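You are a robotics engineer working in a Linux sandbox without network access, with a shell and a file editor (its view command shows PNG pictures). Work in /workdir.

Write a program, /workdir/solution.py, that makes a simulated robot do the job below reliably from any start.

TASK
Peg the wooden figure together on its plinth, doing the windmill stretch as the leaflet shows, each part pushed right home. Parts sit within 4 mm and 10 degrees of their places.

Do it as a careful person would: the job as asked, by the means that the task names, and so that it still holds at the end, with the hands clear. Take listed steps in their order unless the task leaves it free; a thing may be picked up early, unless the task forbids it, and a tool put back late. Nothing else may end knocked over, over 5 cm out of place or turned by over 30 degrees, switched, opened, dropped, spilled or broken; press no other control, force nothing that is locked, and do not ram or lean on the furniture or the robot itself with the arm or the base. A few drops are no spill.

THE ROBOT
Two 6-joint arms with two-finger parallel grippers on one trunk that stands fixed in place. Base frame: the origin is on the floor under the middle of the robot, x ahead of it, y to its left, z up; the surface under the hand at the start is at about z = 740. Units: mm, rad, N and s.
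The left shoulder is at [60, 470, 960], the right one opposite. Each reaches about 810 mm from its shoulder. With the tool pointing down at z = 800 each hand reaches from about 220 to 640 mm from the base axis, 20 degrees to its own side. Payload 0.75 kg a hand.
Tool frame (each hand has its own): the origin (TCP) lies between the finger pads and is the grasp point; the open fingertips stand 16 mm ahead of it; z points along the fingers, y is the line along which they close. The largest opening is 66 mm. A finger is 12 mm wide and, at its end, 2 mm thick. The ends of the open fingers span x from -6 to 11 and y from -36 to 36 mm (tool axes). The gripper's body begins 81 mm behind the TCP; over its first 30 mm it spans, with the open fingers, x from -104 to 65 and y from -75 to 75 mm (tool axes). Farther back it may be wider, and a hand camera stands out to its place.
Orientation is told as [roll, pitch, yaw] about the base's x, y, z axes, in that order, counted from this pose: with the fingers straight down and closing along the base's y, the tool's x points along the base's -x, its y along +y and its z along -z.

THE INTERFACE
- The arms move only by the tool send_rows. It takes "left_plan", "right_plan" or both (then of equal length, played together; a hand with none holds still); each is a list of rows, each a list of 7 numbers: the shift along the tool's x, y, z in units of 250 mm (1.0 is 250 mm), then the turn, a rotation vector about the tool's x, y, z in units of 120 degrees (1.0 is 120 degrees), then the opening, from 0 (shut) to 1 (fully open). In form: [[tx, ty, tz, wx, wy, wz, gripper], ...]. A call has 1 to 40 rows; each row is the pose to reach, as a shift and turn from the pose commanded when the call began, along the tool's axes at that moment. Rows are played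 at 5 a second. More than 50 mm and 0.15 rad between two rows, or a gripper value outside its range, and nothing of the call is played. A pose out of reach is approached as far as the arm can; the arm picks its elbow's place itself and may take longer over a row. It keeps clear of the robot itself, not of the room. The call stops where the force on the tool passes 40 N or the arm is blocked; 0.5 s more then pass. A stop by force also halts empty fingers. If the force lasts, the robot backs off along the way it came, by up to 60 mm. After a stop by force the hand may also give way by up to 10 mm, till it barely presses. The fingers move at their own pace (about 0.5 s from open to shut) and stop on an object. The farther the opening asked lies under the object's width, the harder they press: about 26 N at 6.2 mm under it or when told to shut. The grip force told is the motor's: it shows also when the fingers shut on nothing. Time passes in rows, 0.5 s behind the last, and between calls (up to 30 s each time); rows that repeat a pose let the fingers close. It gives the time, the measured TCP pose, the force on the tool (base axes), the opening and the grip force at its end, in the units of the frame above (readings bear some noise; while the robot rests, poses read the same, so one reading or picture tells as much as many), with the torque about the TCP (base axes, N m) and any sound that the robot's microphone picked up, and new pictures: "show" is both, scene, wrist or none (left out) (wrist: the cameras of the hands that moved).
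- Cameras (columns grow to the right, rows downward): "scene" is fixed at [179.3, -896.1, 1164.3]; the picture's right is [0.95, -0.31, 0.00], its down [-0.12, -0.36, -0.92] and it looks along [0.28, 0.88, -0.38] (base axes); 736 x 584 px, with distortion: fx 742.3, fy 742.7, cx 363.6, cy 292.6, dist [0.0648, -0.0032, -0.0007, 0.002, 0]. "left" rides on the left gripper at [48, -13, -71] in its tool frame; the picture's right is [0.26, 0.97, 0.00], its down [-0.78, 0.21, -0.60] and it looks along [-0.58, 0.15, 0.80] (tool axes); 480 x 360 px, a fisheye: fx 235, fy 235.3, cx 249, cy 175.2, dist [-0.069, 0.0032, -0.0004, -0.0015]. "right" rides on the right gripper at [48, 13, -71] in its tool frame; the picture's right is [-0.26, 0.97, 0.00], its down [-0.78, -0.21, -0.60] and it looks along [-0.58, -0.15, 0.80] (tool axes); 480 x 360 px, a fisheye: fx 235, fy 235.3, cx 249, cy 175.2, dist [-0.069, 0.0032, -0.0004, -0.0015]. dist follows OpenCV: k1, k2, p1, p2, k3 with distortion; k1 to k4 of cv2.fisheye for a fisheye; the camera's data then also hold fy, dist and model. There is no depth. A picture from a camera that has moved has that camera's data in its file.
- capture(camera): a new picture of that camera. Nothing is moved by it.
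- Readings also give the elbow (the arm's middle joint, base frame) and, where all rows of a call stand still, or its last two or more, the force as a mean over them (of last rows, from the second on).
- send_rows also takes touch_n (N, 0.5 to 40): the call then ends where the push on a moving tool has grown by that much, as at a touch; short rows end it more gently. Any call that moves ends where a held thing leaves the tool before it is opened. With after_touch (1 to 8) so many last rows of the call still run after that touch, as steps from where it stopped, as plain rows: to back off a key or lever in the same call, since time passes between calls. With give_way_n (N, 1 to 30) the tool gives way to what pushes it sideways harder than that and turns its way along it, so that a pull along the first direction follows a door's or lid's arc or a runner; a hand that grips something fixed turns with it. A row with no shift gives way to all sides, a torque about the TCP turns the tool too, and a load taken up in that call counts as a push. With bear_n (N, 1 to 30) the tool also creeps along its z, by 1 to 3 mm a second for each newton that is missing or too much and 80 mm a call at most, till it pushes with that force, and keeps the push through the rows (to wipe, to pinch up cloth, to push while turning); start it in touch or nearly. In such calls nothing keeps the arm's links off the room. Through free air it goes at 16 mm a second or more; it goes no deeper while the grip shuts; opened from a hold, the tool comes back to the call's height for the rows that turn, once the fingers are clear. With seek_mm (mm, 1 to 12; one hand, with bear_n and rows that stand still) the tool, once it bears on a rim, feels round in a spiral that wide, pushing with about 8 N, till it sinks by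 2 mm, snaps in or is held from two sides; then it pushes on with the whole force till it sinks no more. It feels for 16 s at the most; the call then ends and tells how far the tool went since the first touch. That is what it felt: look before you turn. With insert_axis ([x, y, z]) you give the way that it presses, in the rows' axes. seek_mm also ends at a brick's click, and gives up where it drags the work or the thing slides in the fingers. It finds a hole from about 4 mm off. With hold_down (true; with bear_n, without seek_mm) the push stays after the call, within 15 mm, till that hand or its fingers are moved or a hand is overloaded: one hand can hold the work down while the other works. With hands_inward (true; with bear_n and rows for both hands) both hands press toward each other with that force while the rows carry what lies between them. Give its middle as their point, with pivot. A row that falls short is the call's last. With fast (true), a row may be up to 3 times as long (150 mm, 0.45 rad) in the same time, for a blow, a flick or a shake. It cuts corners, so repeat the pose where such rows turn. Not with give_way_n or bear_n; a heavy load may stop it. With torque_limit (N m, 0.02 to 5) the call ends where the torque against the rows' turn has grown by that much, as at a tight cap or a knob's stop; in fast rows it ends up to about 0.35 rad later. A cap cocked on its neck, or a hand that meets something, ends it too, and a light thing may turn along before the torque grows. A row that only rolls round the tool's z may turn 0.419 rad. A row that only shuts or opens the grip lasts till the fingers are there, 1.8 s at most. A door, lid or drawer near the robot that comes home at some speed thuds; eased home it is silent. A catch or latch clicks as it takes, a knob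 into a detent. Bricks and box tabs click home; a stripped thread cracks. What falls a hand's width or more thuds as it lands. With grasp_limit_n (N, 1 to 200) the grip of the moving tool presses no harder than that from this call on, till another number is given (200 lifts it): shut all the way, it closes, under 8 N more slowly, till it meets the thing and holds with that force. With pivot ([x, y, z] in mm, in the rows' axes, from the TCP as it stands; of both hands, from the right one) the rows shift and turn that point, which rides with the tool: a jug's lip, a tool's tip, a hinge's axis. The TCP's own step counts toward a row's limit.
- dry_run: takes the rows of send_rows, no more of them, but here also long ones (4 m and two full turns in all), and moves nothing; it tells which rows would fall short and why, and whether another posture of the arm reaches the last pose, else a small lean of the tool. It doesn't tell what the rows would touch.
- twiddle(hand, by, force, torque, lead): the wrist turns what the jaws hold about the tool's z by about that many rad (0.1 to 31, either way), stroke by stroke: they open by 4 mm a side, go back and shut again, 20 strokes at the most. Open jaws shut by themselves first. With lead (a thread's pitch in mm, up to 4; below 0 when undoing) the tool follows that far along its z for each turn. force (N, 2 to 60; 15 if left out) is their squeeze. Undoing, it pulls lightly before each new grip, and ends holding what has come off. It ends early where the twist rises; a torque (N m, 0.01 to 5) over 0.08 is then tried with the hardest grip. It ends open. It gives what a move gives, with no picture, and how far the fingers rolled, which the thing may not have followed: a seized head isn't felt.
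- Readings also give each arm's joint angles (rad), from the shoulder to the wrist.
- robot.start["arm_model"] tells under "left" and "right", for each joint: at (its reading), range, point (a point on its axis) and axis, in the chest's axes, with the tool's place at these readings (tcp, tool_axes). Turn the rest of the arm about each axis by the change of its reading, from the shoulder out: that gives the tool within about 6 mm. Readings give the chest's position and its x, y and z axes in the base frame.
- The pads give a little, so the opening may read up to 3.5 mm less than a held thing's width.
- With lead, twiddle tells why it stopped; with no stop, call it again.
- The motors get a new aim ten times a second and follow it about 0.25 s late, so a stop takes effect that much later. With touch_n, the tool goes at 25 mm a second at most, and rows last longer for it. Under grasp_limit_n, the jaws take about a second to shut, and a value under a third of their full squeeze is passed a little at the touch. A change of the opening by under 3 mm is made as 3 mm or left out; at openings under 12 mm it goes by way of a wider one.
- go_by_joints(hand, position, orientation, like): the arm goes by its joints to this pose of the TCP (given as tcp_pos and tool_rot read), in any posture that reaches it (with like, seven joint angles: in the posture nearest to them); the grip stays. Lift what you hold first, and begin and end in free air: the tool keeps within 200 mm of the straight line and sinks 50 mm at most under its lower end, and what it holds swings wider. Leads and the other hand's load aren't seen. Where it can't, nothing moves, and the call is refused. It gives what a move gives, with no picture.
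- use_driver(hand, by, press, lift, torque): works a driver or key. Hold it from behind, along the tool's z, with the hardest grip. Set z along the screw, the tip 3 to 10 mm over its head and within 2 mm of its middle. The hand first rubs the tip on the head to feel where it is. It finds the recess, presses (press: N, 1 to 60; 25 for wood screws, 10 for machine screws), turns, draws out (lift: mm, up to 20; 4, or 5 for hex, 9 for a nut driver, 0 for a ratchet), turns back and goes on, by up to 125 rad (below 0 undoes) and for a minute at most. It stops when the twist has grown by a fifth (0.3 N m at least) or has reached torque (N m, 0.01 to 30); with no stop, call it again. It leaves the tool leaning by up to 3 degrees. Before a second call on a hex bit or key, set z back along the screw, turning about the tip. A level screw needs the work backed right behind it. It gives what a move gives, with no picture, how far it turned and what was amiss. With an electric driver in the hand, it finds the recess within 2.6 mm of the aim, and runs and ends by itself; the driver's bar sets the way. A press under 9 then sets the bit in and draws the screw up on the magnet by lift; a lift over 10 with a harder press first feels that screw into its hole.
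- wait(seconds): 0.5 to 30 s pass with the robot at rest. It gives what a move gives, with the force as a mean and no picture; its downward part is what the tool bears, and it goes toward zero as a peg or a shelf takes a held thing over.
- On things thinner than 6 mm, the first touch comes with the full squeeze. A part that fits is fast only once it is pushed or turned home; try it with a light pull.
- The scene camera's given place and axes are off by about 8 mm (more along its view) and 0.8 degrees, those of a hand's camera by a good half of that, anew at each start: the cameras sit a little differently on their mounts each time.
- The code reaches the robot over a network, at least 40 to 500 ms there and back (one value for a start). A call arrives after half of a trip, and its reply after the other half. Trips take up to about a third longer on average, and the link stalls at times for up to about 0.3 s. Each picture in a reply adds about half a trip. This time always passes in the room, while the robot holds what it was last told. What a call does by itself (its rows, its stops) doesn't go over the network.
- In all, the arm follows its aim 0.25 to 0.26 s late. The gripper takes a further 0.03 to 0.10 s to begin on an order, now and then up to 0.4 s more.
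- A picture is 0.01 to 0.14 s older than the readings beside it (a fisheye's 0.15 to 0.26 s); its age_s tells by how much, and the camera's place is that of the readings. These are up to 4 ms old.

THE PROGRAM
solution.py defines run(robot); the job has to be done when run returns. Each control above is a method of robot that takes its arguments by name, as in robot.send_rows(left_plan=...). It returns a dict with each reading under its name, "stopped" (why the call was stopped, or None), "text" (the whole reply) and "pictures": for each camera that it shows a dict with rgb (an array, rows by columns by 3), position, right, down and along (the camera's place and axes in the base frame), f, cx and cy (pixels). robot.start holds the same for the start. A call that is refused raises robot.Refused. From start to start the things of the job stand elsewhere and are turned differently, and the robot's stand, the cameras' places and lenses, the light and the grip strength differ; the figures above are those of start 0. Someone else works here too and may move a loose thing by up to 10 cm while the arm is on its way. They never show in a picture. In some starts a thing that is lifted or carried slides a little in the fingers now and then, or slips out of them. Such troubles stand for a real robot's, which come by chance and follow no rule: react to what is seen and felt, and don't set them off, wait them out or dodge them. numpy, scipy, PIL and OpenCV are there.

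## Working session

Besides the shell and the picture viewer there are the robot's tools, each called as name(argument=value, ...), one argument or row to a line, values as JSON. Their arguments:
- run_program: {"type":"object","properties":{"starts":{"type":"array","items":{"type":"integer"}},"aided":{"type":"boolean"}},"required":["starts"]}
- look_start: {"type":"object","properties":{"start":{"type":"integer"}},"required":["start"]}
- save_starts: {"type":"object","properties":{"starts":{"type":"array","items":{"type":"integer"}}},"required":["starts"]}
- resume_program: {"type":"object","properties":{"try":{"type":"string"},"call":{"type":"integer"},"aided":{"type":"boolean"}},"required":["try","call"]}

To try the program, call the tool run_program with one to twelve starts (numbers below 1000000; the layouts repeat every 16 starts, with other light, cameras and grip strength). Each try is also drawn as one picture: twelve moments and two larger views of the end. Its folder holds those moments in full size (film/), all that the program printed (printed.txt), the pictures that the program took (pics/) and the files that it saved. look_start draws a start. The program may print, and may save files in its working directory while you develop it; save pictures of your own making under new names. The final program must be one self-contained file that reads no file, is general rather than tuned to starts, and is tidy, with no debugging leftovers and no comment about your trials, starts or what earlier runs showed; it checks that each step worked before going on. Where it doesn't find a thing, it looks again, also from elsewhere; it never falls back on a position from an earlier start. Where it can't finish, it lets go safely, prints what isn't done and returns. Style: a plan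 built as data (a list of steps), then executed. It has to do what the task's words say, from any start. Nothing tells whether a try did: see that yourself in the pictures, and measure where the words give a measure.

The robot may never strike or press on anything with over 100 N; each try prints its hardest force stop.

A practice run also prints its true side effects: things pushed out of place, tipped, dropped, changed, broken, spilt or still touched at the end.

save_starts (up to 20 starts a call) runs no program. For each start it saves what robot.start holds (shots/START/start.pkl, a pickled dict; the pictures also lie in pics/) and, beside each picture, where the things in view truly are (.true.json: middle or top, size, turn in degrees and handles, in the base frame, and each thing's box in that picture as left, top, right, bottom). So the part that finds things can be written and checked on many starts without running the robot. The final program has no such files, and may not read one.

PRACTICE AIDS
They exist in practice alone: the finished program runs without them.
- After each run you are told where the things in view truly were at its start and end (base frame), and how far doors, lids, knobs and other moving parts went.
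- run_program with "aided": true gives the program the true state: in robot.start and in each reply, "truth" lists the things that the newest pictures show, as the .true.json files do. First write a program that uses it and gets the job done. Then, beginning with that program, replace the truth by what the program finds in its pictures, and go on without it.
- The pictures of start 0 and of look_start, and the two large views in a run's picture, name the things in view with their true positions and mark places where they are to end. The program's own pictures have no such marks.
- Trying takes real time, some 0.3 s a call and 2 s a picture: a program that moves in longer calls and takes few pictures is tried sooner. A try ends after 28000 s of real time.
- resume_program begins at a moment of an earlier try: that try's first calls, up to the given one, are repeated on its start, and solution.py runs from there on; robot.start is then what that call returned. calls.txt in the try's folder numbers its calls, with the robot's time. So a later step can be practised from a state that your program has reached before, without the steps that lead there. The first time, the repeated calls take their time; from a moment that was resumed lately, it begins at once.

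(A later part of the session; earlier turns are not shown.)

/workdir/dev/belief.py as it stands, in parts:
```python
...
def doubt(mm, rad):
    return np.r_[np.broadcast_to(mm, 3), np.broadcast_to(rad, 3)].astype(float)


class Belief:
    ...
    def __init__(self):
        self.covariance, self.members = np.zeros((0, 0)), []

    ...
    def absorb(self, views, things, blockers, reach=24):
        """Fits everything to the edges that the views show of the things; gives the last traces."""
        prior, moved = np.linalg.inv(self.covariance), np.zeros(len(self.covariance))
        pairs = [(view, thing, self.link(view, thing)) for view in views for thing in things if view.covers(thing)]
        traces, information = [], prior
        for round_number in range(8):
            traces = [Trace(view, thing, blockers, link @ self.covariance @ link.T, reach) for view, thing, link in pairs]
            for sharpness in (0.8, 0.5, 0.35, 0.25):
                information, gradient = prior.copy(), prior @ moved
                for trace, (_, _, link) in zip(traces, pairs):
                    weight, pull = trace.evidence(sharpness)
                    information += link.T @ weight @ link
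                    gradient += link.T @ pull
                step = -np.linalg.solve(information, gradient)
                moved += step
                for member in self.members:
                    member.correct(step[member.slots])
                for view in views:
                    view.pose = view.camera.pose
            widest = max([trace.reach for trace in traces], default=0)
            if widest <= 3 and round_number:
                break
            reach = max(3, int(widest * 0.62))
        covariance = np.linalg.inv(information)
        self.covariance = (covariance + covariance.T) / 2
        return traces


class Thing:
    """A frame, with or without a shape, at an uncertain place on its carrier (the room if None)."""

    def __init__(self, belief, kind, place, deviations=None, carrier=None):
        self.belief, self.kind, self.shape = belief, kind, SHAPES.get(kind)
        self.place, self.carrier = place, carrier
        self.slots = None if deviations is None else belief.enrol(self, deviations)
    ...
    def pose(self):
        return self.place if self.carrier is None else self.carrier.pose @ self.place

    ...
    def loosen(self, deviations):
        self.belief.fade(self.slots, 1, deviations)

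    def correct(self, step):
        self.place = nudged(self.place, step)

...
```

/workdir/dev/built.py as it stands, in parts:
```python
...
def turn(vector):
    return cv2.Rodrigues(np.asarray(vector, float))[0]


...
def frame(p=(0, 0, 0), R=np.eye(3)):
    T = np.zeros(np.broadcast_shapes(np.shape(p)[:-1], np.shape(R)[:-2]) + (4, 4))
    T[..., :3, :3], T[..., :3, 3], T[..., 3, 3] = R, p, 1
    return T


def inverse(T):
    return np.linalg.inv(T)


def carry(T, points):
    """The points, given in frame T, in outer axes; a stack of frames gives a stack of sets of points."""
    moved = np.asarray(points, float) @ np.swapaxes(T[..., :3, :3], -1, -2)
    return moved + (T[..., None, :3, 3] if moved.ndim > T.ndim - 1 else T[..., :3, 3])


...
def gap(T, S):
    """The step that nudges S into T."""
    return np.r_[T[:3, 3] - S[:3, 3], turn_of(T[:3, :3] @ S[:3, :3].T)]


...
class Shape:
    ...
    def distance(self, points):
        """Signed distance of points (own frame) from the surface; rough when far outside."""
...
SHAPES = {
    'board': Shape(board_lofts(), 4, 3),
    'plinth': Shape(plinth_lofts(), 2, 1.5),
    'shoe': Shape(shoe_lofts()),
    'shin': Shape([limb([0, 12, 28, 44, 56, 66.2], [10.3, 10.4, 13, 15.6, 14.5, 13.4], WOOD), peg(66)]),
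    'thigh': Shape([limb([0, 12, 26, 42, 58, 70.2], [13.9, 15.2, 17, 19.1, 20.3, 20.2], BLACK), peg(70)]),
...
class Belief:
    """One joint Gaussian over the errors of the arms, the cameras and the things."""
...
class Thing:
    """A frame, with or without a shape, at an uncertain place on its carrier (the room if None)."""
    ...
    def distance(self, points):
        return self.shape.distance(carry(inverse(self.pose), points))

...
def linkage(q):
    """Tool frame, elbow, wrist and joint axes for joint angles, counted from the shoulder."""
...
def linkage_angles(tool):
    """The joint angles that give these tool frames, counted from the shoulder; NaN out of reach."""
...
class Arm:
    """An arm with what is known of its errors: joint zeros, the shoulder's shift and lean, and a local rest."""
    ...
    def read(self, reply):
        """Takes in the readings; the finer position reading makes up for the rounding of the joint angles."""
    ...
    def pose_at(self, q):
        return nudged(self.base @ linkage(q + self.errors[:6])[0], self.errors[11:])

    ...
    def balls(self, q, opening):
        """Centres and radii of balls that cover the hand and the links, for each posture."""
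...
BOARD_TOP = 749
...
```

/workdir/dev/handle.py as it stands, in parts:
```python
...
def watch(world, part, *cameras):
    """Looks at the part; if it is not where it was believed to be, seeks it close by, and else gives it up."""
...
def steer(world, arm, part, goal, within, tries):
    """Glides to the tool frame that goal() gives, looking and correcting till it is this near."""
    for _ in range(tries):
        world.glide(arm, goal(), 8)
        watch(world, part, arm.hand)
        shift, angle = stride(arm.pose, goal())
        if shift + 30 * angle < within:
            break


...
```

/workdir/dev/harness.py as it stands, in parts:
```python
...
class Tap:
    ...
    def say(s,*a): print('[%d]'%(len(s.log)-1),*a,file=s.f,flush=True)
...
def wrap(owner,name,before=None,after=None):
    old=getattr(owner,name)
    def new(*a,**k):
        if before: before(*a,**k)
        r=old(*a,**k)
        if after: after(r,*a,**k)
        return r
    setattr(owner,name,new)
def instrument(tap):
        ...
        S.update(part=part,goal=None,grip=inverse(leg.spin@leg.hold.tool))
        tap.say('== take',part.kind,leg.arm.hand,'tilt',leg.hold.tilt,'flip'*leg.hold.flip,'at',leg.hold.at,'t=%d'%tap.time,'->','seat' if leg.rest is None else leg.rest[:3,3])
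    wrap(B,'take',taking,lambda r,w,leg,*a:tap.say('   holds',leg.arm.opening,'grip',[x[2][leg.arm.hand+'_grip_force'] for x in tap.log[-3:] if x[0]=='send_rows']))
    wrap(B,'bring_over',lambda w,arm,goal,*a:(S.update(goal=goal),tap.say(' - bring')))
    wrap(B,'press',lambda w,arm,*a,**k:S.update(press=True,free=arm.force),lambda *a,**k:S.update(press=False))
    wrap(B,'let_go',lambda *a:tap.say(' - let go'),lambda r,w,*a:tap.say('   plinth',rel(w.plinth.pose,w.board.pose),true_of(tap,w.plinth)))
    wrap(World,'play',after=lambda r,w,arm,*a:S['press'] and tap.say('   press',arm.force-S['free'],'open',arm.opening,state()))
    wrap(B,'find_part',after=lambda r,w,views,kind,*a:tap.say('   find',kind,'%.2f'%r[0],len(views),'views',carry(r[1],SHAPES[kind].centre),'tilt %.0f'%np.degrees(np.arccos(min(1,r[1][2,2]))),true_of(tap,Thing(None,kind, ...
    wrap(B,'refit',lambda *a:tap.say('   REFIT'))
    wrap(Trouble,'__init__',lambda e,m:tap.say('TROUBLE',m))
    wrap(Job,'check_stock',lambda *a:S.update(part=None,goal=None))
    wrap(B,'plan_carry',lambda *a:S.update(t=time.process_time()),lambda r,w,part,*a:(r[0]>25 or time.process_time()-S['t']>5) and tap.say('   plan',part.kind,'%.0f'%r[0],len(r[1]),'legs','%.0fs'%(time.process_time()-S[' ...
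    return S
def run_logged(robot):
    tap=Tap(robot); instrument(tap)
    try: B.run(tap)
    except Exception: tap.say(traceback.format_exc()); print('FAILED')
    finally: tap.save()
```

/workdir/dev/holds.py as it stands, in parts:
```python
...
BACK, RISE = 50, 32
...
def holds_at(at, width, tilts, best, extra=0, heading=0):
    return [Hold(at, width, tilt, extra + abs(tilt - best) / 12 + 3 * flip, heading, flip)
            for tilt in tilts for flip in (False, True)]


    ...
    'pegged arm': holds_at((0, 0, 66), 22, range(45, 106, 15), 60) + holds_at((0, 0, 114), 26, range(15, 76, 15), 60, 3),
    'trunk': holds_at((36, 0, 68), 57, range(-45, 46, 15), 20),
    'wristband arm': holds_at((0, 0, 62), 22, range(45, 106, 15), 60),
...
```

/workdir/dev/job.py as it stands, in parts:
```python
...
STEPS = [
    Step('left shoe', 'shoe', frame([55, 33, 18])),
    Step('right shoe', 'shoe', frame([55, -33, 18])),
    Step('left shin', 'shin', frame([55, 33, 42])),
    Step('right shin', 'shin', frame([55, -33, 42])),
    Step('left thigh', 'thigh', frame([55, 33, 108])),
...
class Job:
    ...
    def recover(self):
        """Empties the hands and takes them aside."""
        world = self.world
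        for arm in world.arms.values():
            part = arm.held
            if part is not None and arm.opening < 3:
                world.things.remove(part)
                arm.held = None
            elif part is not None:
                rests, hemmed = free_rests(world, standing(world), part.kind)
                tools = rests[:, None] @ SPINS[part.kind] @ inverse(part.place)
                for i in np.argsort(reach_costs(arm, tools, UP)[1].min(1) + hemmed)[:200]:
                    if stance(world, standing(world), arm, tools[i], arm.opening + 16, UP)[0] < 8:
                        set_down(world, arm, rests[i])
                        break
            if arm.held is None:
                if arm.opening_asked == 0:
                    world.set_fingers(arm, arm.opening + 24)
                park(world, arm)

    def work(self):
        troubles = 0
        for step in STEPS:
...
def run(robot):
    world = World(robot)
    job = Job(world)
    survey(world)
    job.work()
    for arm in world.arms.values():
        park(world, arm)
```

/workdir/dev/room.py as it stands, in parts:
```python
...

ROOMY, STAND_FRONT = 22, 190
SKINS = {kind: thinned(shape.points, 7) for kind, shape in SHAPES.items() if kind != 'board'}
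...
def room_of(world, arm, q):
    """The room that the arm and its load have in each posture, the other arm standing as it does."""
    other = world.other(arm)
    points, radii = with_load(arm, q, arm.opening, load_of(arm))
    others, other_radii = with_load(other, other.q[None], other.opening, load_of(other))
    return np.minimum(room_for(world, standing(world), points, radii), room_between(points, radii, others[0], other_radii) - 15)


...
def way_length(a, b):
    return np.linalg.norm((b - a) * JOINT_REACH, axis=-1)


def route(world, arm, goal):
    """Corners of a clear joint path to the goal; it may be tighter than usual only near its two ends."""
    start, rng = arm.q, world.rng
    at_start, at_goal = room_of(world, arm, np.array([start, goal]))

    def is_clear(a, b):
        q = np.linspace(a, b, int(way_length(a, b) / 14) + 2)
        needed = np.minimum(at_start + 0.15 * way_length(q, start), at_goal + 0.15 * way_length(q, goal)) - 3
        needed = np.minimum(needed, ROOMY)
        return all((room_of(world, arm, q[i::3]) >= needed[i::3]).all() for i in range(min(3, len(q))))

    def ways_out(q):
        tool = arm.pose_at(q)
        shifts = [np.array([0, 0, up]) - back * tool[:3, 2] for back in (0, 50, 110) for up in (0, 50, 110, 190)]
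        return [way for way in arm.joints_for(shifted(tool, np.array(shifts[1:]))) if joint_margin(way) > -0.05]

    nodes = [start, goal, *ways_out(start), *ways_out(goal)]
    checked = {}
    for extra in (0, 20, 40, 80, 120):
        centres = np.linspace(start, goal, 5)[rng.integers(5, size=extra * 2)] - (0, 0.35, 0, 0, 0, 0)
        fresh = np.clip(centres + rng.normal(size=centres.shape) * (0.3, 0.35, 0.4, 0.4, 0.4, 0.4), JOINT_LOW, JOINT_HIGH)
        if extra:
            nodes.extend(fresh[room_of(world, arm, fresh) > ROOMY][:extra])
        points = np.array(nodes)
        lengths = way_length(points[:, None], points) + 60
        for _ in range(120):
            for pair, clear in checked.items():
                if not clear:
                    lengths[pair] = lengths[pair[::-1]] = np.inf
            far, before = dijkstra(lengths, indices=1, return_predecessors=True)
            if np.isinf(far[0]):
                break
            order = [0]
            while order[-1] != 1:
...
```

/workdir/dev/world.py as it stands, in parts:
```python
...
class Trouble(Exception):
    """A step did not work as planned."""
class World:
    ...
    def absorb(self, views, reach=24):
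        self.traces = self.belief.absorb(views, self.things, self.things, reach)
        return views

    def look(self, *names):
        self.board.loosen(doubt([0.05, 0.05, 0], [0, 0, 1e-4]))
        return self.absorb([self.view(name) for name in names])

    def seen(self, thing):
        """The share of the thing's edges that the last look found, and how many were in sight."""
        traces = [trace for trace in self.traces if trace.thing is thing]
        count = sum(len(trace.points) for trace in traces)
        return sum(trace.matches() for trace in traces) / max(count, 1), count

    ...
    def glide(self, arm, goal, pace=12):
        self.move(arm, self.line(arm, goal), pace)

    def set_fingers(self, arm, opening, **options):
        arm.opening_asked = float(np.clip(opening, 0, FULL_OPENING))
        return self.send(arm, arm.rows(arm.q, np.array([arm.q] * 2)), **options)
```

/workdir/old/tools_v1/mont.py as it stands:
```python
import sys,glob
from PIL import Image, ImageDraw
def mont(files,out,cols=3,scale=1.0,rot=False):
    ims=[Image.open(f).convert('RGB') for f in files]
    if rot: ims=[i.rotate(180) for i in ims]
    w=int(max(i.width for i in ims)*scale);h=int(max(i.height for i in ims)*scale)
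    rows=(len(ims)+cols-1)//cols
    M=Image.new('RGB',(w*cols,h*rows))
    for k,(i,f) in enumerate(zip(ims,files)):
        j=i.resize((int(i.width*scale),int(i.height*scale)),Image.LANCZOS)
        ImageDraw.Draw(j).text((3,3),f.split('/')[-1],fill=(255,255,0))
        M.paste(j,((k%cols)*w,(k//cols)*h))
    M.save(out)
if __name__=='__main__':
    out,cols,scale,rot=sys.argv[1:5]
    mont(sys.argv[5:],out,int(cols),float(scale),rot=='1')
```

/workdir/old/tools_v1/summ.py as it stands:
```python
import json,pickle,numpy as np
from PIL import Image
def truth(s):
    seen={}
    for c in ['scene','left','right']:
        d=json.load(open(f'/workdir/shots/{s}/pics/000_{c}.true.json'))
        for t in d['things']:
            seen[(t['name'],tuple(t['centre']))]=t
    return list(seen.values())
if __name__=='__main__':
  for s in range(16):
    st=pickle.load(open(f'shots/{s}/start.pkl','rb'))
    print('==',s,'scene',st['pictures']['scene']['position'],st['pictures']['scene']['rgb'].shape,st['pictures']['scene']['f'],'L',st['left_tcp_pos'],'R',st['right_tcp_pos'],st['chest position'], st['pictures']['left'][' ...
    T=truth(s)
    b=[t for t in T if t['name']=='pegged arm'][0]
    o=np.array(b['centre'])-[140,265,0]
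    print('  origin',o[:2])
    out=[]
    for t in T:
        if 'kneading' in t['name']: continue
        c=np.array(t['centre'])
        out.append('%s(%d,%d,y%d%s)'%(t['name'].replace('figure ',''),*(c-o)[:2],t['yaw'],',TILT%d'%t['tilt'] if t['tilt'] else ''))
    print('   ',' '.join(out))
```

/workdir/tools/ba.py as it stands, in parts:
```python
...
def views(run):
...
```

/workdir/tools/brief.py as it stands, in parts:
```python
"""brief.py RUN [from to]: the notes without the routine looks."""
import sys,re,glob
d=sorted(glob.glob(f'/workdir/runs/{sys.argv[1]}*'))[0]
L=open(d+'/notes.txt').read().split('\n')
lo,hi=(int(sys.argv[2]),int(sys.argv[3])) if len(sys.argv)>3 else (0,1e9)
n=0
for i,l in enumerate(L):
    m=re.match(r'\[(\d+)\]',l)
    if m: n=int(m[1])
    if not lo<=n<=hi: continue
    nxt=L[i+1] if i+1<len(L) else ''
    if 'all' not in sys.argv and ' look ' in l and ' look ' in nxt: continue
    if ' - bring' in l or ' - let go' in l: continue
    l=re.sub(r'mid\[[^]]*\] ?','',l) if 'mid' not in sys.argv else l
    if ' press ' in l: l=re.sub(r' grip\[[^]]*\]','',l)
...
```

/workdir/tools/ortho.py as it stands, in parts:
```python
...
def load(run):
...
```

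View /tmp/m.jpg

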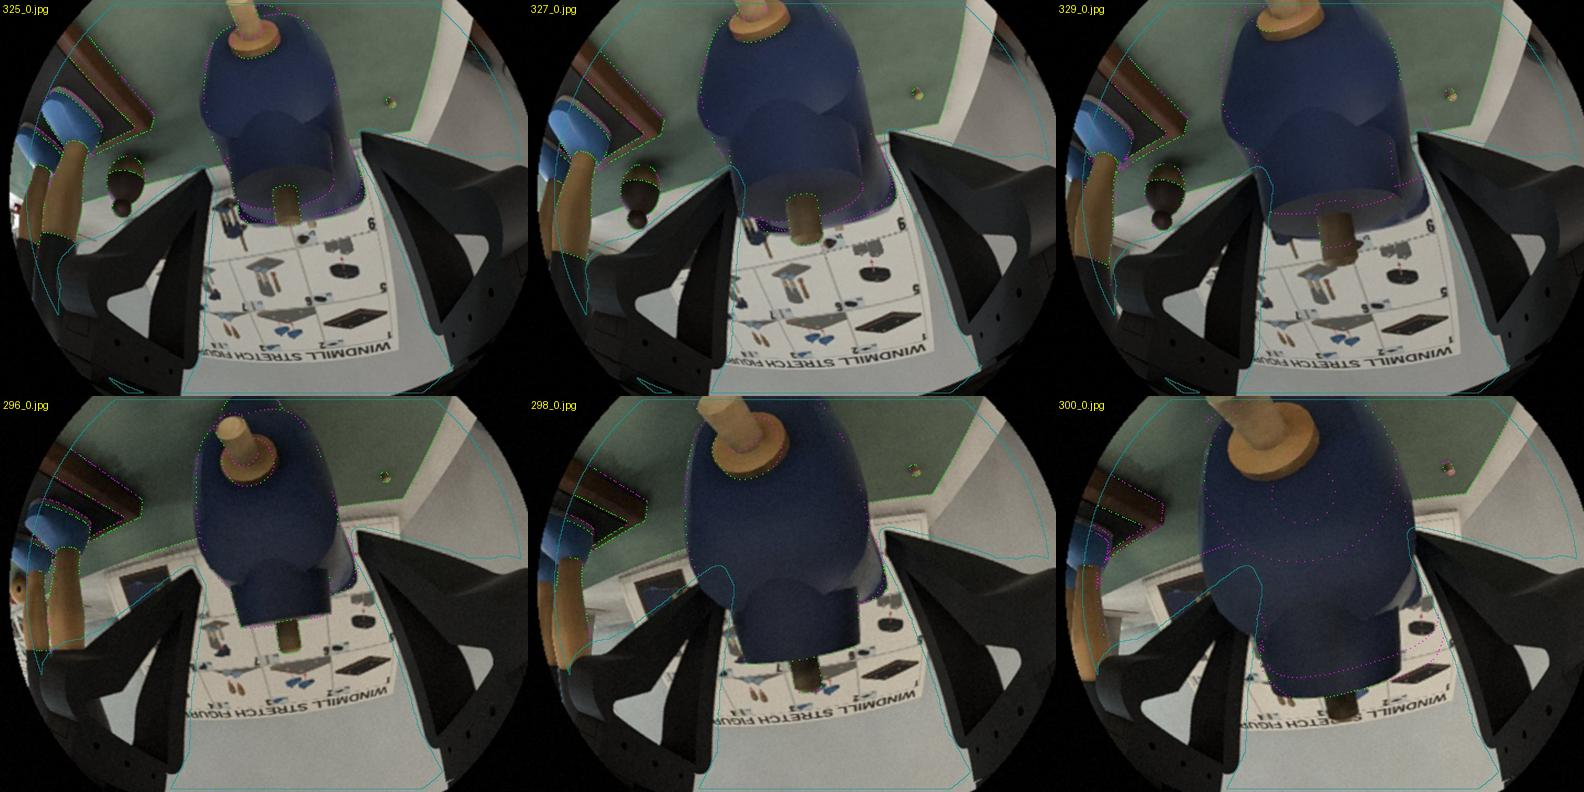

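```bash
cd /workdir; cat tools/findtest.py | head -30; python3 tools/mont.py /tmp/m.jpg 3 0.55 0 runs/015_start18/ov/3{48,50,52,54,66,68,70}_0.jpg runs/015_start18/ov/3{38,40}_0.jpg; ls runs/015_start18 runs/015_start18/film
```

```text
import sys; sys.path[:0]=['/workdir/dev','/workdir/tools']
from harness import *
from summ import truth
import glob,ortho
def load_views(run,sel=None):
    V=pickle.load(open(f'/workdir/runs/{run}/views.pkl','rb')); out=[]; b=Belief()
    for d in (V if sel is None else sel(V)):
        p=dict(d['picture']); p['rgb']=cv2.imdecode(np.frombuffer(p['rgb'],np.uint8),1)
        v=View(p,Thing(b,'camera',d['pose']),d['green']); v.clear=np.unpackbits(d['clear'])[:v.clear.size].reshape(v.clear.shape); v.d=d; out.append(v)
    return out
ORDER=['trunk','hip block','pegged arm','wristband arm','thigh','thigh','shin','shin','head','shoe','shoe']
if __name__=='__main__':
  for run in sys.argv[1:]:
    s=int(run.split('start')[1]); T=truth(s%16)
    views=load_views(run,lambda V:[d for d in V if len(d['things'])==2][3:])
    class W: pass
    w=W(); w.rng=np.random.default_rng(0); b=Belief(); w.board,w.plinth=w.things=[Thing(b,k,P) for k,P in views[-1].d['things'][:2]]
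    o=[np.array(t['centre'])-[140,265,72] for t in T if t['name']=='pegged arm'][0]; t0=time.time(); out=[]
    for kind in ORDER:
        sure,pose,dev=find_part(w,views,kind,w.things); part=Thing(b,kind,pose); w.things.append(part)
        P=frame(o)@inverse(w.board.pose)@pose; mid=carry(P,part.shape.centre if kind!='trunk' else [38,0,58.5])
        t=min([t for t in T if KIND.get(t['name'])==kind],key=lambda t:np.linalg.norm(t['centre']-mid))
        yaw=(np.degrees(np.arctan2(P[1,0],P[0,0]))-t['yaw']-90+90)%180-90 if kind=='hip block' else (np.degrees(np.arctan2(P[1,0],P[0,0]))-t['yaw']-90+180)%360-180
        out.append('%s %.2f d%.0f%s%s'%(kind[:5],sure,np.linalg.norm(mid-t['centre']),'' if kind in ROUND else ' y%.0f'%yaw,'' if dev is STANDING and not t['tilt'] else ' T%.0f/%d'%(np.degrees(np.arccos(P[2,2])),t['tilt'])))
    print(run,'%.0fs'%(time.time()-t0),' | '.join(out))
    print('    extra:',' '.join('%s %.2f'%(k[:5],find_part(w,views,k,w.things)[0]) for k in ('thigh','shin','head','shoe','hip block')),flush=True)
runs/015_start18:
calls.txt
film
film.png
log.pkl
notes.txt
ov
pics
printed.txt
solution.py
views.pkl

runs/015_start18/film:
00_0s.png
01_48s.png
02_97s.png
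03_171s.png
04_214s.png
05_288s.png
06_351s.png
07_385s.png
08_412s.png
09_467s.png
10_524s.png
11_586s.png
```

View /tmp/m.jpg

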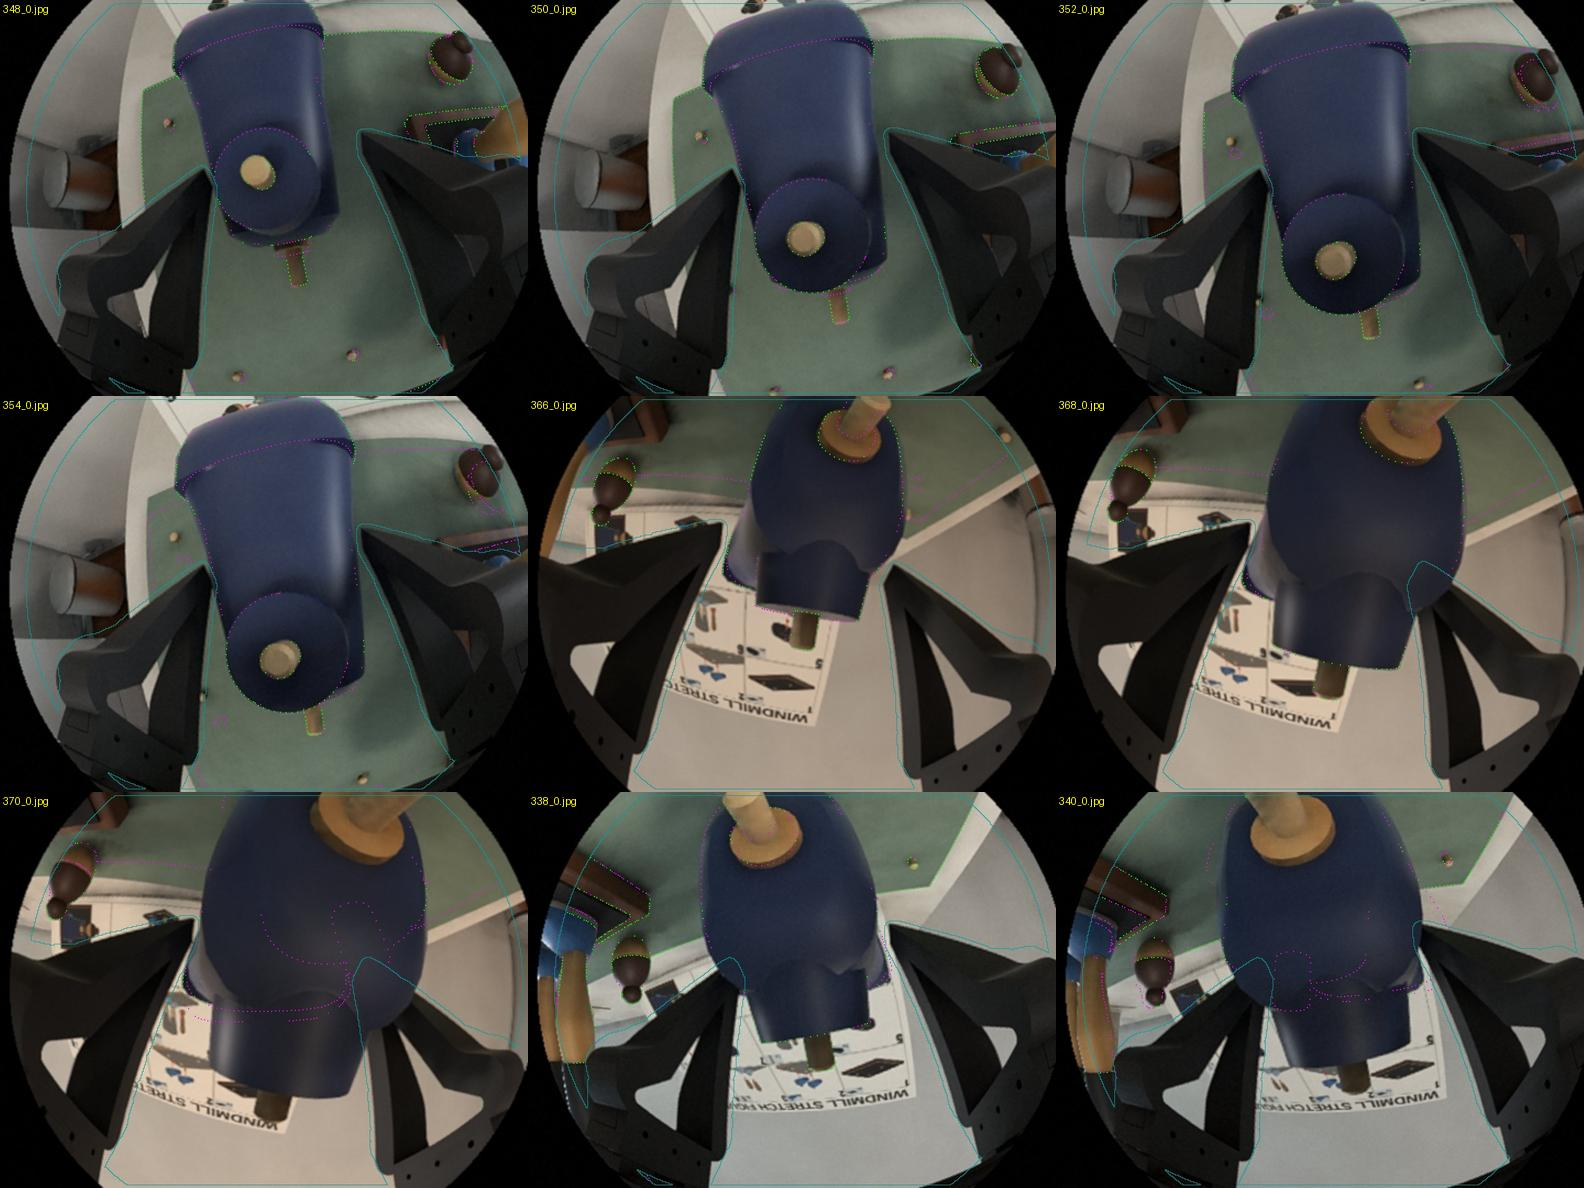

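```bash
cd /workdir; cat > tools/moves.py <<'E'
"""moves.py RUN: when things truly moved (aided runs)."""
import sys,glob,pickle,numpy as np
for d in sorted(glob.glob(f'/workdir/runs/{sys.argv[1]}*')):
    L=pickle.load(open(d+'/log.pkl','rb')); last={}
    for i,(n,k,r) in enumerate(L):
        for t in r.get('truth') or []:
            if len(sys.argv)>2 and not any(a in t['name'] for a in sys.argv[2:]): continue
            key=t.get('id',t['name']); c=np.array(t['centre'])
            if key in last and np.linalg.norm(c-last[key][1])>2.5: print(d[-8:],key,last[key][0],'->',i,last[key][1],c,'tilt',t['tilt'])
            if key not in last or np.linalg.norm(c-last[key][1])>2.5: last[key]=[i,c]
            else: last[key][0]=i
E
python3 tools/moves.py 015_start24 head board plinth; head -12 runs/015_start24/calls.txt | cut -c1-150; python3 tools/brief.py 015_start24 100 170; python3 -c "
import pickle;L=pickle.load(open('runs/015_start24/log.pkl','rb'));print(L[0][2]['truth'][8]); print(len(L))"; tail -2 runs/015_start24/calls.txt | cut -c1-150
```

```text
_start24 figure head 167 -> 168 [ 524. -298.  780.] [ 553. -374.  768.] tilt 104
_start24 figure kit board 298 -> 299 [ 485. -175.  778.] [ 487. -173.  778.] tilt 0
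_start24 weighted plinth 298 -> 299 [ 460. -175.  763.] [ 462. -173.  763.] tilt 0
1 0.1 s capture
2 0.6 s capture
3 5.5 s send_rows
4 8.2 s send_rows
5 8.3 s capture
6 11.2 s send_rows
7 11.4 s capture
8 15.4 s send_rows
9 15.6 s capture
10 22.0 s send_rows
11 23.9 s send_rows
12 24.1 s capture
[109] look 66/68 shin rel[0.8 -0.3 15.3 -0.3 0. 79.9] grip[0.4 0.3 -0.9 0.1 1. 0.8] true [515 -142 845] yaw214 tilt1 foot806 
[110] press [5.6 1.3 0.7] open 28.5 shin rel[-0.5 0.5 1.4 -0.4 -0.3 80.1]
[111] press [2.3 1. 9.7] open 28.5 shin rel[0.2 0.4 -0. -0.2 -0.3 79.7]
[112] press [6.1 0.1 3.2] open 28.5 shin rel[0.2 0.9 0. -0.1 -0.4 79.6]
[114] look 66/67 14/15 shin rel[-0. -0.1 0.3 0.2 0.3 79.3] grip[0.7 0.7 -1.7 0. 1.7 1.3] true [515 -142 829] yaw214 tilt0 foot791 
[116] plinth [-0.1 0.7 0.2 -0. 0. 0. ] true [460 -175 763] yaw0 tilt0 foot749
[119] look 
[119] == take shin right tilt 45 at (0, 0, 46) t=198 -> seat
[140] look 51/58 shin grip[0.6 0.5 0.2 -0.2 0.4 0.6] true [352 108 815] yaw44 tilt1 foot776 
[140] holds 28.8 grip [31.2]
[157] look 48/58 shin rel[1. 1.2 15.3 0.1 0. 149.7] grip[0.9 0.7 -0.2 -0.6 0.7 0.4] true [516 -207 845] yaw117 tilt1 foot806 
[158] press [0.1 0.2 2.2] open 28.8 shin rel[0.3 -0.6 1.4 -0.1 -0.2 149.8]
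[159] press [-3.5 -0.4 9.5] open 28.8 shin rel[-0. -0.4 0.5 -0.2 -0.3 150.1]
[160] press [-0.7 -0.3 2.6] open 28.8 shin rel[-0.6 -0.3 0.6 -0.2 -0.3 150.3]
[162] look 51/56 16/18 shin rel[-0.2 -0.8 0.5 -0.5 0.2 150. ] grip[1.3 0.5 -0.5 -0.3 1.3 0.5] true [514 -209 830] yaw117 tilt1 foot791 
[164] plinth [-0.2 0.6 0.2 -0. 0. 0.1] true [460 -175 763] yaw0 tilt0 foot749
[167] look 
[167] == take thigh right tilt 45 at (0, 0, 48) t=256 -> seat
{'name': 'figure trunk', 'centre': [548.0, 0.0, 807.0], 'size': [84.0, 169.0, 117.0], 'yaw': -90.0, 'tilt': 0, 'foot_top_z': [749.0, 866.0]}
302
300 478.6 s capture
301 480.9 s send_rows
```

```bash
cd /workdir; python3 - <<'E'
import sys; sys.path[:0]=['dev','tools']
from harness import *
L=pickle.load(open('runs/015_start24/log.pkl','rb'))
for i in range(163,172):
    n,k,r=L[i]
    print(i,n,[ (a,len(b)) for a,b in k.items() if 'plan' in a],r.get('time'),r.get('right_tcp_pos'),r.get('right_tool_rot'),[ (t['centre'],t['tilt'],t['yaw']) for t in r.get('truth',[]) if 'head' in t['name']],r.get('heard'), [l for l in r.get('text','').split('\n') if 'heard' in l])
for i in range(170,300,20): print([ (t['centre'],t['tilt'],t['yaw']) for t in L[i][2].get('truth',[]) if 'head' in t['name']],end=' ')
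E
python3 tools/moves.py 015_start18 hip; python3 tools/mont.py /tmp/m.jpg 3 0.7 0 runs/015_start24/ov/{166_0,167_0,170_0,172_0,197_0,199_0}.jpg
```

```text
163 send_rows [('right_plan', 2)] 254.3 [508.1, -208.0, 836.7] [-0.017, -0.775, 2.037] [([524.0, -298.0, 780.0], 0, -74.0)] None []
164 send_rows [('right_plan', 6)] 256.1 [520.3, -242.4, 869.0] [-0.012, -0.771, 2.028] [([524.0, -298.0, 780.0], 0, -74.0)] None []
165 capture [] None None None [([524.0, -298.0, 780.0], 0, -74.0)] None []
166 capture [] None None None [([524.0, -298.0, 780.0], 0, -74.0)] None []
167 capture [] None None None [([524.0, -298.0, 780.0], 0, -74.0)] None []
168 send_rows [('right_plan', 40)] 267.3 [453.8, -317.5, 841.3] [-0.25, 0.429, -0.289] [([553.0, -374.0, 768.0], 104, 152.0)] None []
169 send_rows [('right_plan', 32)] 274.4 [449.7, -378.3, 848.1] [-0.003, -0.845, -1.963] [([553.0, -374.0, 768.0], 104, 152.0)] None []
170 capture [] None None None [([553.0, -374.0, 768.0], 104, 152.0)] None []
171 send_rows [('right_plan', 5)] 276.3 [440.2, -397.6, 825.4] [-0.009, -0.85, -1.96] [([553.0, -374.0, 768.0], 104, 152.0)] None []
[([553.0, -374.0, 768.0], 104, 152.0)] [([553.0, -374.0, 768.0], 104, 152.0)] [([553.0, -374.0, 768.0], 104, 152.0)] [([553.0, -374.0, 768.0], 104, 152.0)] [([553.0, -374.0, 768.0], 104, 152.0)] [([553.0, -374.0, 768.0], 104, 152.0)] [([553.0, -374.0, 768.0], 104, 152.0)] _start18 hip block 250 -> 251 [ 549. -339.  771.] [ 475. -317.  771.] tilt 0
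_start18 hip block 266 -> 267 [ 475. -317.  771.] [ 472. -317.  802.] tilt 0
_start18 hip block 268 -> 269 [ 472. -317.  802.] [ 467. -176.  984.] tilt 0
_start18 hip block 271 -> 272 [ 467. -176.  984.] [ 463. -173.  971.] tilt 0
_start18 hip block 273 -> 274 [ 463. -173.  971.] [ 465. -174.  965.] tilt 1
_start18 hip block 276 -> 277 [ 465. -174.  965.] [ 465. -175.  950.] tilt 0
_start18 hip block 327 -> 328 [ 465. -175.  950.] [ 467. -173.  949.] tilt 0
_start18 hip block 338 -> 339 [ 467. -173.  949.] [ 469. -171.  949.] tilt 0
_start18 hip block 350 -> 351 [ 469. -171.  949.] [ 474. -168.  949.] tilt 0
_start18 hip block 352 -> 353 [ 474. -168.  949.] [ 481. -163.  949.] tilt 0
_start18 hip block 354 -> 355 [ 481. -163.  949.] [ 488. -159.  950.] tilt 0
_start18 hip block 356 -> 357 [ 488. -159.  950.] [ 494. -156.  949.] tilt 0
_start18 hip block 361 -> 362 [ 494. -156.  949.] [ 483. -598.  768.] tilt 15
```

View /tmp/m.jpg

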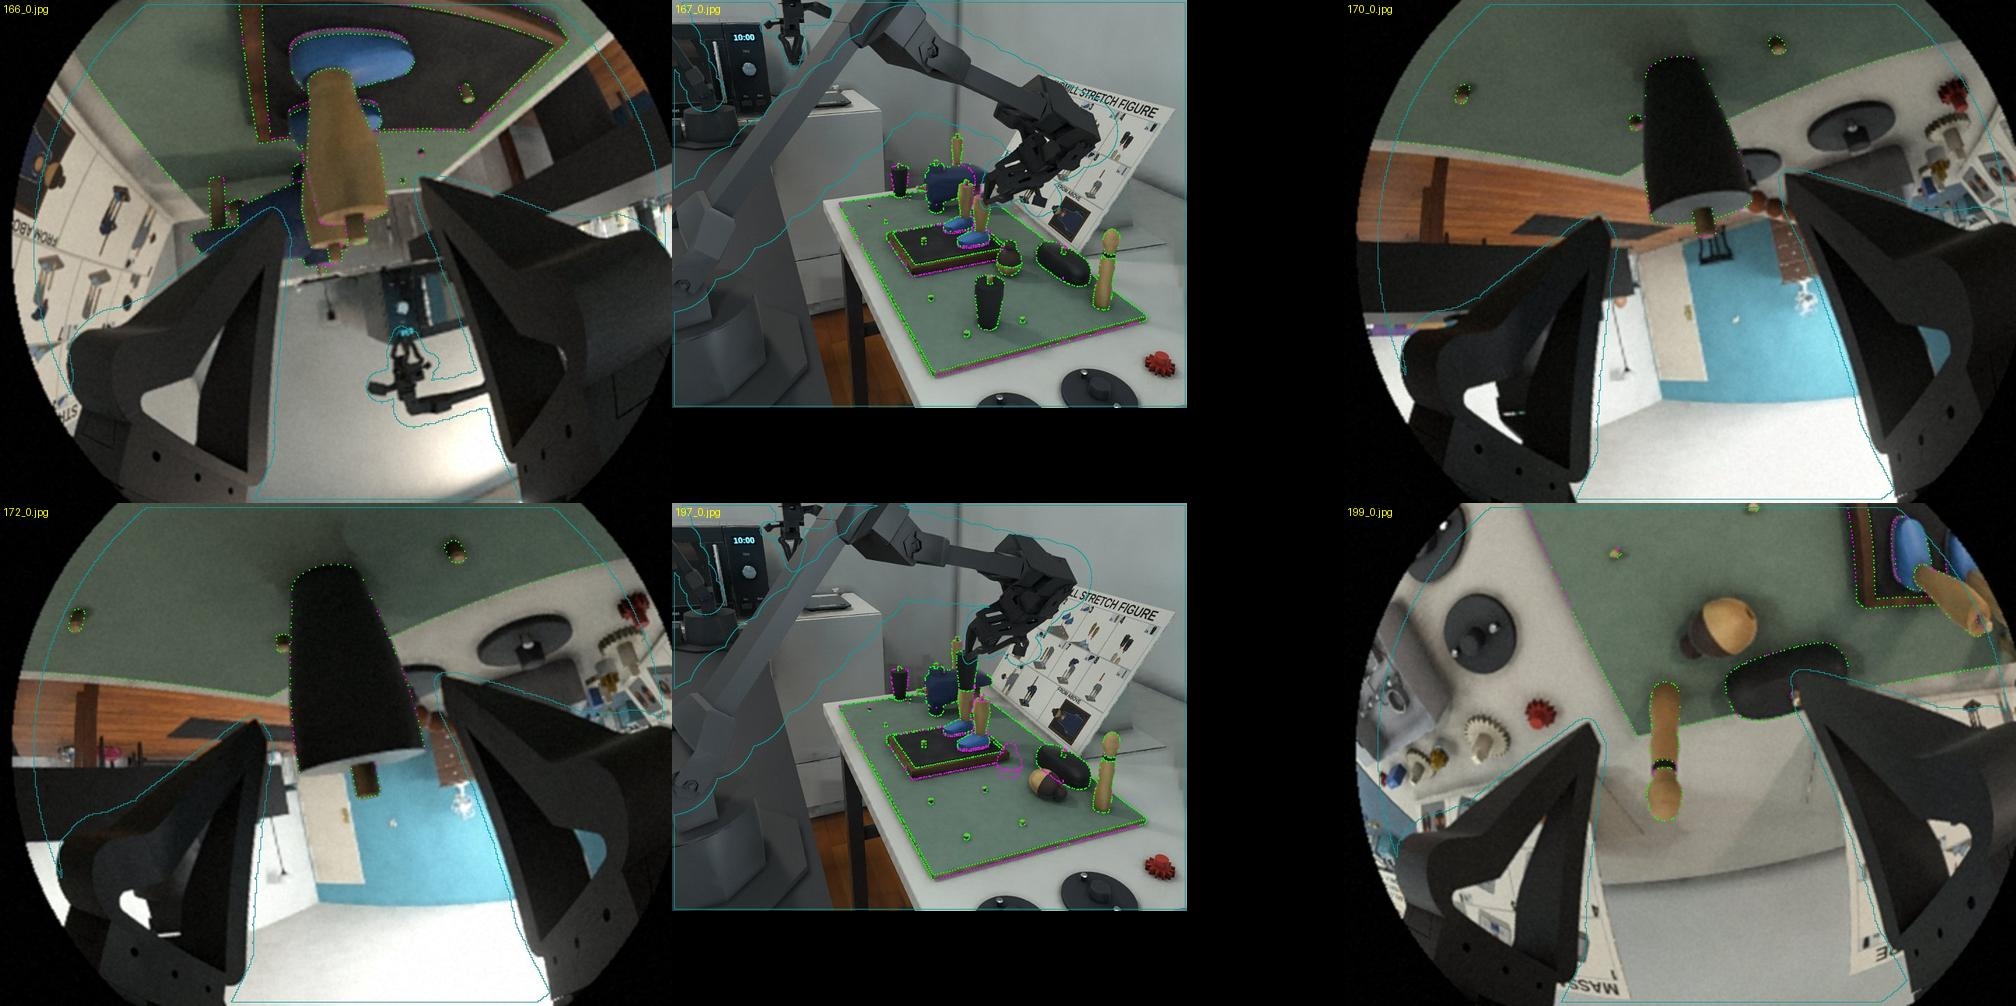

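```bash
cd /workdir; python3 - <<'E'
import sys; sys.path[:0]=['dev','tools']
from harness import *
L=pickle.load(open('runs/015_start24/log.pkl','rb'))
V=pickle.load(open('runs/015_start24/views.pkl','rb'))
v=[d for d in V if d['call']==166][0]
b=Belief(); arm=Arm(b,'right',dict(L[0][2])); arm.read(L[164][2])
head=[Thing(b,k,P) for k,P in v['things'] if k=='head'][0]
off=v['pose']@inverse(arm.camera.pose); print(gap(v['pose'],arm.camera.pose))
T0=linkage(arm.q)[0]
for i,r in enumerate(L[168][1]['right_plan']):
    T=T0@frame(np.array(r[:3])*250,turn(np.array(r[3:6])*np.radians(120)))
    q=linkage_angles(T); p,rad=arm.balls(q[None],60); p=carry(off,p[0])
    if i%2==0: print(i,(T[:3,3]+arm.shoulder).round(),'%.0f'%(head.distance(p)-rad).min(),'%.0f'%(np.linalg.norm(p-head.middle,axis=1)-rad).min(),end=' | ')
E
```

```text
[ 1.5 -4.3 -0.1  0.   0.  -0.1]
0 [ 521. -242.  894.] 74 114 | 2 [ 521. -243.  918.] 91 136 | 4 [ 509. -245.  890.] 76 113 | 6 [ 504. -248.  883.] 65 101 | 8 [ 499. -251.  877.] 55 89 | 10 [ 494. -254.  871.] 47 79 | 12 [ 490. -257.  866.] 37 69 | 14 [ 485. -261.  861.] 28 62 | 16 [ 481. -265.  856.] 24 57 | 18 [ 476. -269.  851.] 24 55 | 20 [ 472. -273.  847.] 20 52 | 22 [ 469. -278.  842.] 20 50 | 24 [ 465. -282.  839.] 24 52 | 26 [ 461. -287.  835.] 31 58 | 28 [ 458. -292.  832.] 37 64 | 30 [ 455. -297.  829.] 43 71 | 32 [ 452. -301.  827.] 48 77 | 34 [ 449. -306.  824.] 46 82 | 36 [ 447. -311.  822.] 45 76 | 38 [ 445. -316.  821.] 43 70 | 
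```

```bash
cd /workdir; python3 - <<'E'
import re
def sub(f,a,b):
    s=open('dev/'+f).read(); assert s.count(a)==1,(f,a,s.count(a)); open('dev/'+f,'w').write(s.replace(a,b))
open('tools/sub.py','w').write('''def sub(f,a,b):
    s=open('/workdir/dev/'+f).read(); assert s.count(a)==1,(f,a,s.count(a)); open('/workdir/dev/'+f,'w').write(s.replace(a,b))
''')
sub('belief.py',"self.covariance, self.members = np.zeros((0, 0)), []","self.covariance, self.members, self.before = np.zeros((0, 0)), [], None")
sub('belief.py',"""        prior, moved = np.linalg.inv(self.covariance), np.zeros(len(self.covariance))
""","""        prior, moved = np.linalg.inv(self.covariance), np.zeros(len(self.covariance))
        self.before = self.covariance, moved
        for view in views:
            view.pose = view.camera.pose
""")
sub('belief.py',"""        return traces

""","""        return traces

    def retract(self):
        \"\"\"Takes back what was absorbed last.\"\"\"
        self.covariance, moved = self.before
        for member in self.members:
            member.correct(-moved[member.slots])

""")
sub('world.py',"""        return self.absorb([self.view(name) for name in names])
""","""        views = self.absorb([self.view(name) for name in names])
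        for thing in (self.board, self.plinth):
            share, count = self.seen(thing)
            if share < 0.3 and count > 50:
                self.reconsider(views, thing)
        return views

    def reconsider(self, views, thing):
        \"\"\"Takes it that the thing was pushed aside, if the views then fit clearly better.\"\"\"
        matches = sum(trace.matches() for trace in self.traces)
        self.belief.retract()
        covariance = self.belief.covariance.copy()
        thing.loosen(doubt([8, 8, 0], [0, 0, 0.03]))
        self.absorb(views)
        if sum(trace.matches() for trace in self.traces) < 1.15 * matches + 15:
            self.belief.retract()
            self.belief.covariance = covariance
            self.absorb(views)
""")
sub('room.py',"""    \"\"\"Corners of a clear joint path to the goal; it may be tighter than usual only near its two ends.\"\"\"
""","""    \"\"\"Corners of a clear joint path to the goal, high over the board if it can be, and tight only near its two ends.\"\"\"
""")
sub('room.py',"""    nodes = [start, goal,""","""    def lowness(q):
        return np.maximum(0, world.board.pose[2, 3] + CRUISE + 60 * bool(arm.held) - arm.pose_at(q)[..., 2, 3]) / 20

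    nodes = [start, goal,""")
sub('room.py',"""        lengths = way_length(points[:, None], points) + 60
""","""        low = (lowness(points)[:, None] + lowness(points) + 2 * lowness((points[:, None] + points) / 2)) / 4
        lengths = way_length(points[:, None], points) * (1 + low) + 60
""")
sub('room.py',"ROOMY, STAND_FRONT = 22, 190","ROOMY, CRUISE, STAND_FRONT = 22, 170, 190")
sub('holds.py',"holds_at((36, 0, 68), 57, range(-45, 46, 15), 20)","holds_at((12, 0, 64), 56, range(-30, 46, 15), 15)")
sub('handle.py',"""    for _ in range(tries):
        world.glide(arm, goal(), 8)
        watch(world, part, arm.hand)
""","""    for _ in range(tries):
        middle = part.middle
        world.glide(arm, goal(), 8)
        watch(world, part, arm.hand)
        if np.linalg.norm(part.middle - middle) > 6:
            raise Trouble(f'the {part.kind} gave way to the hand')
""")
sub('job.py',"""                if arm.opening_asked == 0:
                    world.set_fingers(arm, arm.opening + 24)
""","""                if arm.opening_asked == 0:
                    world.set_fingers(arm, arm.opening + 24)
                if min(room_of(world, arm, arm.q[None])[0], arm.pose[2, 3] - BOARD_TOP - 100) < 15:
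                    world.glide(arm, arm.pose @ frame([0, 0, -BACK]))
                    world.look(arm.hand, 'scene')
""")
sub('harness.py',"""def run_logged(robot):
    tap=Tap(robot); instrument(tap)
    try: B.run(tap)
""","""def named():
    N={('shape',k):v for k,v in SHAPES.items()}
    N.update({('step',i):s for i,s in enumerate(STEPS)})
    return N
def checkpoint(tap,job):
    N={id(v):k for k,v in named().items()}; N[id(tap)]=('tap',)
    job.world.traces=[]
    with open('ck_%03d.pkl'%(len(tap.log)-1+tap.first),'wb') as f:
        p=pickle.Pickler(f); p.persistent_id=lambda o:N.get(id(o)); p.dump(job)
def restore(tap,path):
    N=named(); N['tap',]=tap
    u=pickle.Unpickler(open(path,'rb')); u.persistent_load=lambda k:N[k]; job=u.load(); tap.world=job.world
    return job
def run_logged(robot):
    tap=Tap(robot); instrument(tap); tap.first=0
    wrap(Job,'advance',lambda job,*a:checkpoint(tap,job))
    try:
        if robot.start.get('time',1)>0 and os.path.exists('/workdir/dev/resume.txt'):
            path=open('/workdir/dev/resume.txt').read().strip(); n=int(path[-7:-4]); tap.log+=[('skip',{},{})]*n
            job=restore(tap,path); hook='/workdir/dev/hook.py'
            if os.path.exists(hook): exec(open(hook).read(),dict(globals(),job=job,world=job.world,tap=tap))
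            else: job.work()
        else: B.run(tap)
""")
sub('harness.py',"    wrap(B,'refit',","    wrap(World,'reconsider',lambda w,v,t:S.update(was=t.pose),lambda r,w,v,t:tap.say('   RECONSIDER',t.kind,gap(t.pose,S['was'])[[0,1,5]]*[1,1,57],'%.2f %d'%w.seen(t)))\n    wrap(B,'refit',")
E
python3 tools/build.py
```

```text
1820 lines
```

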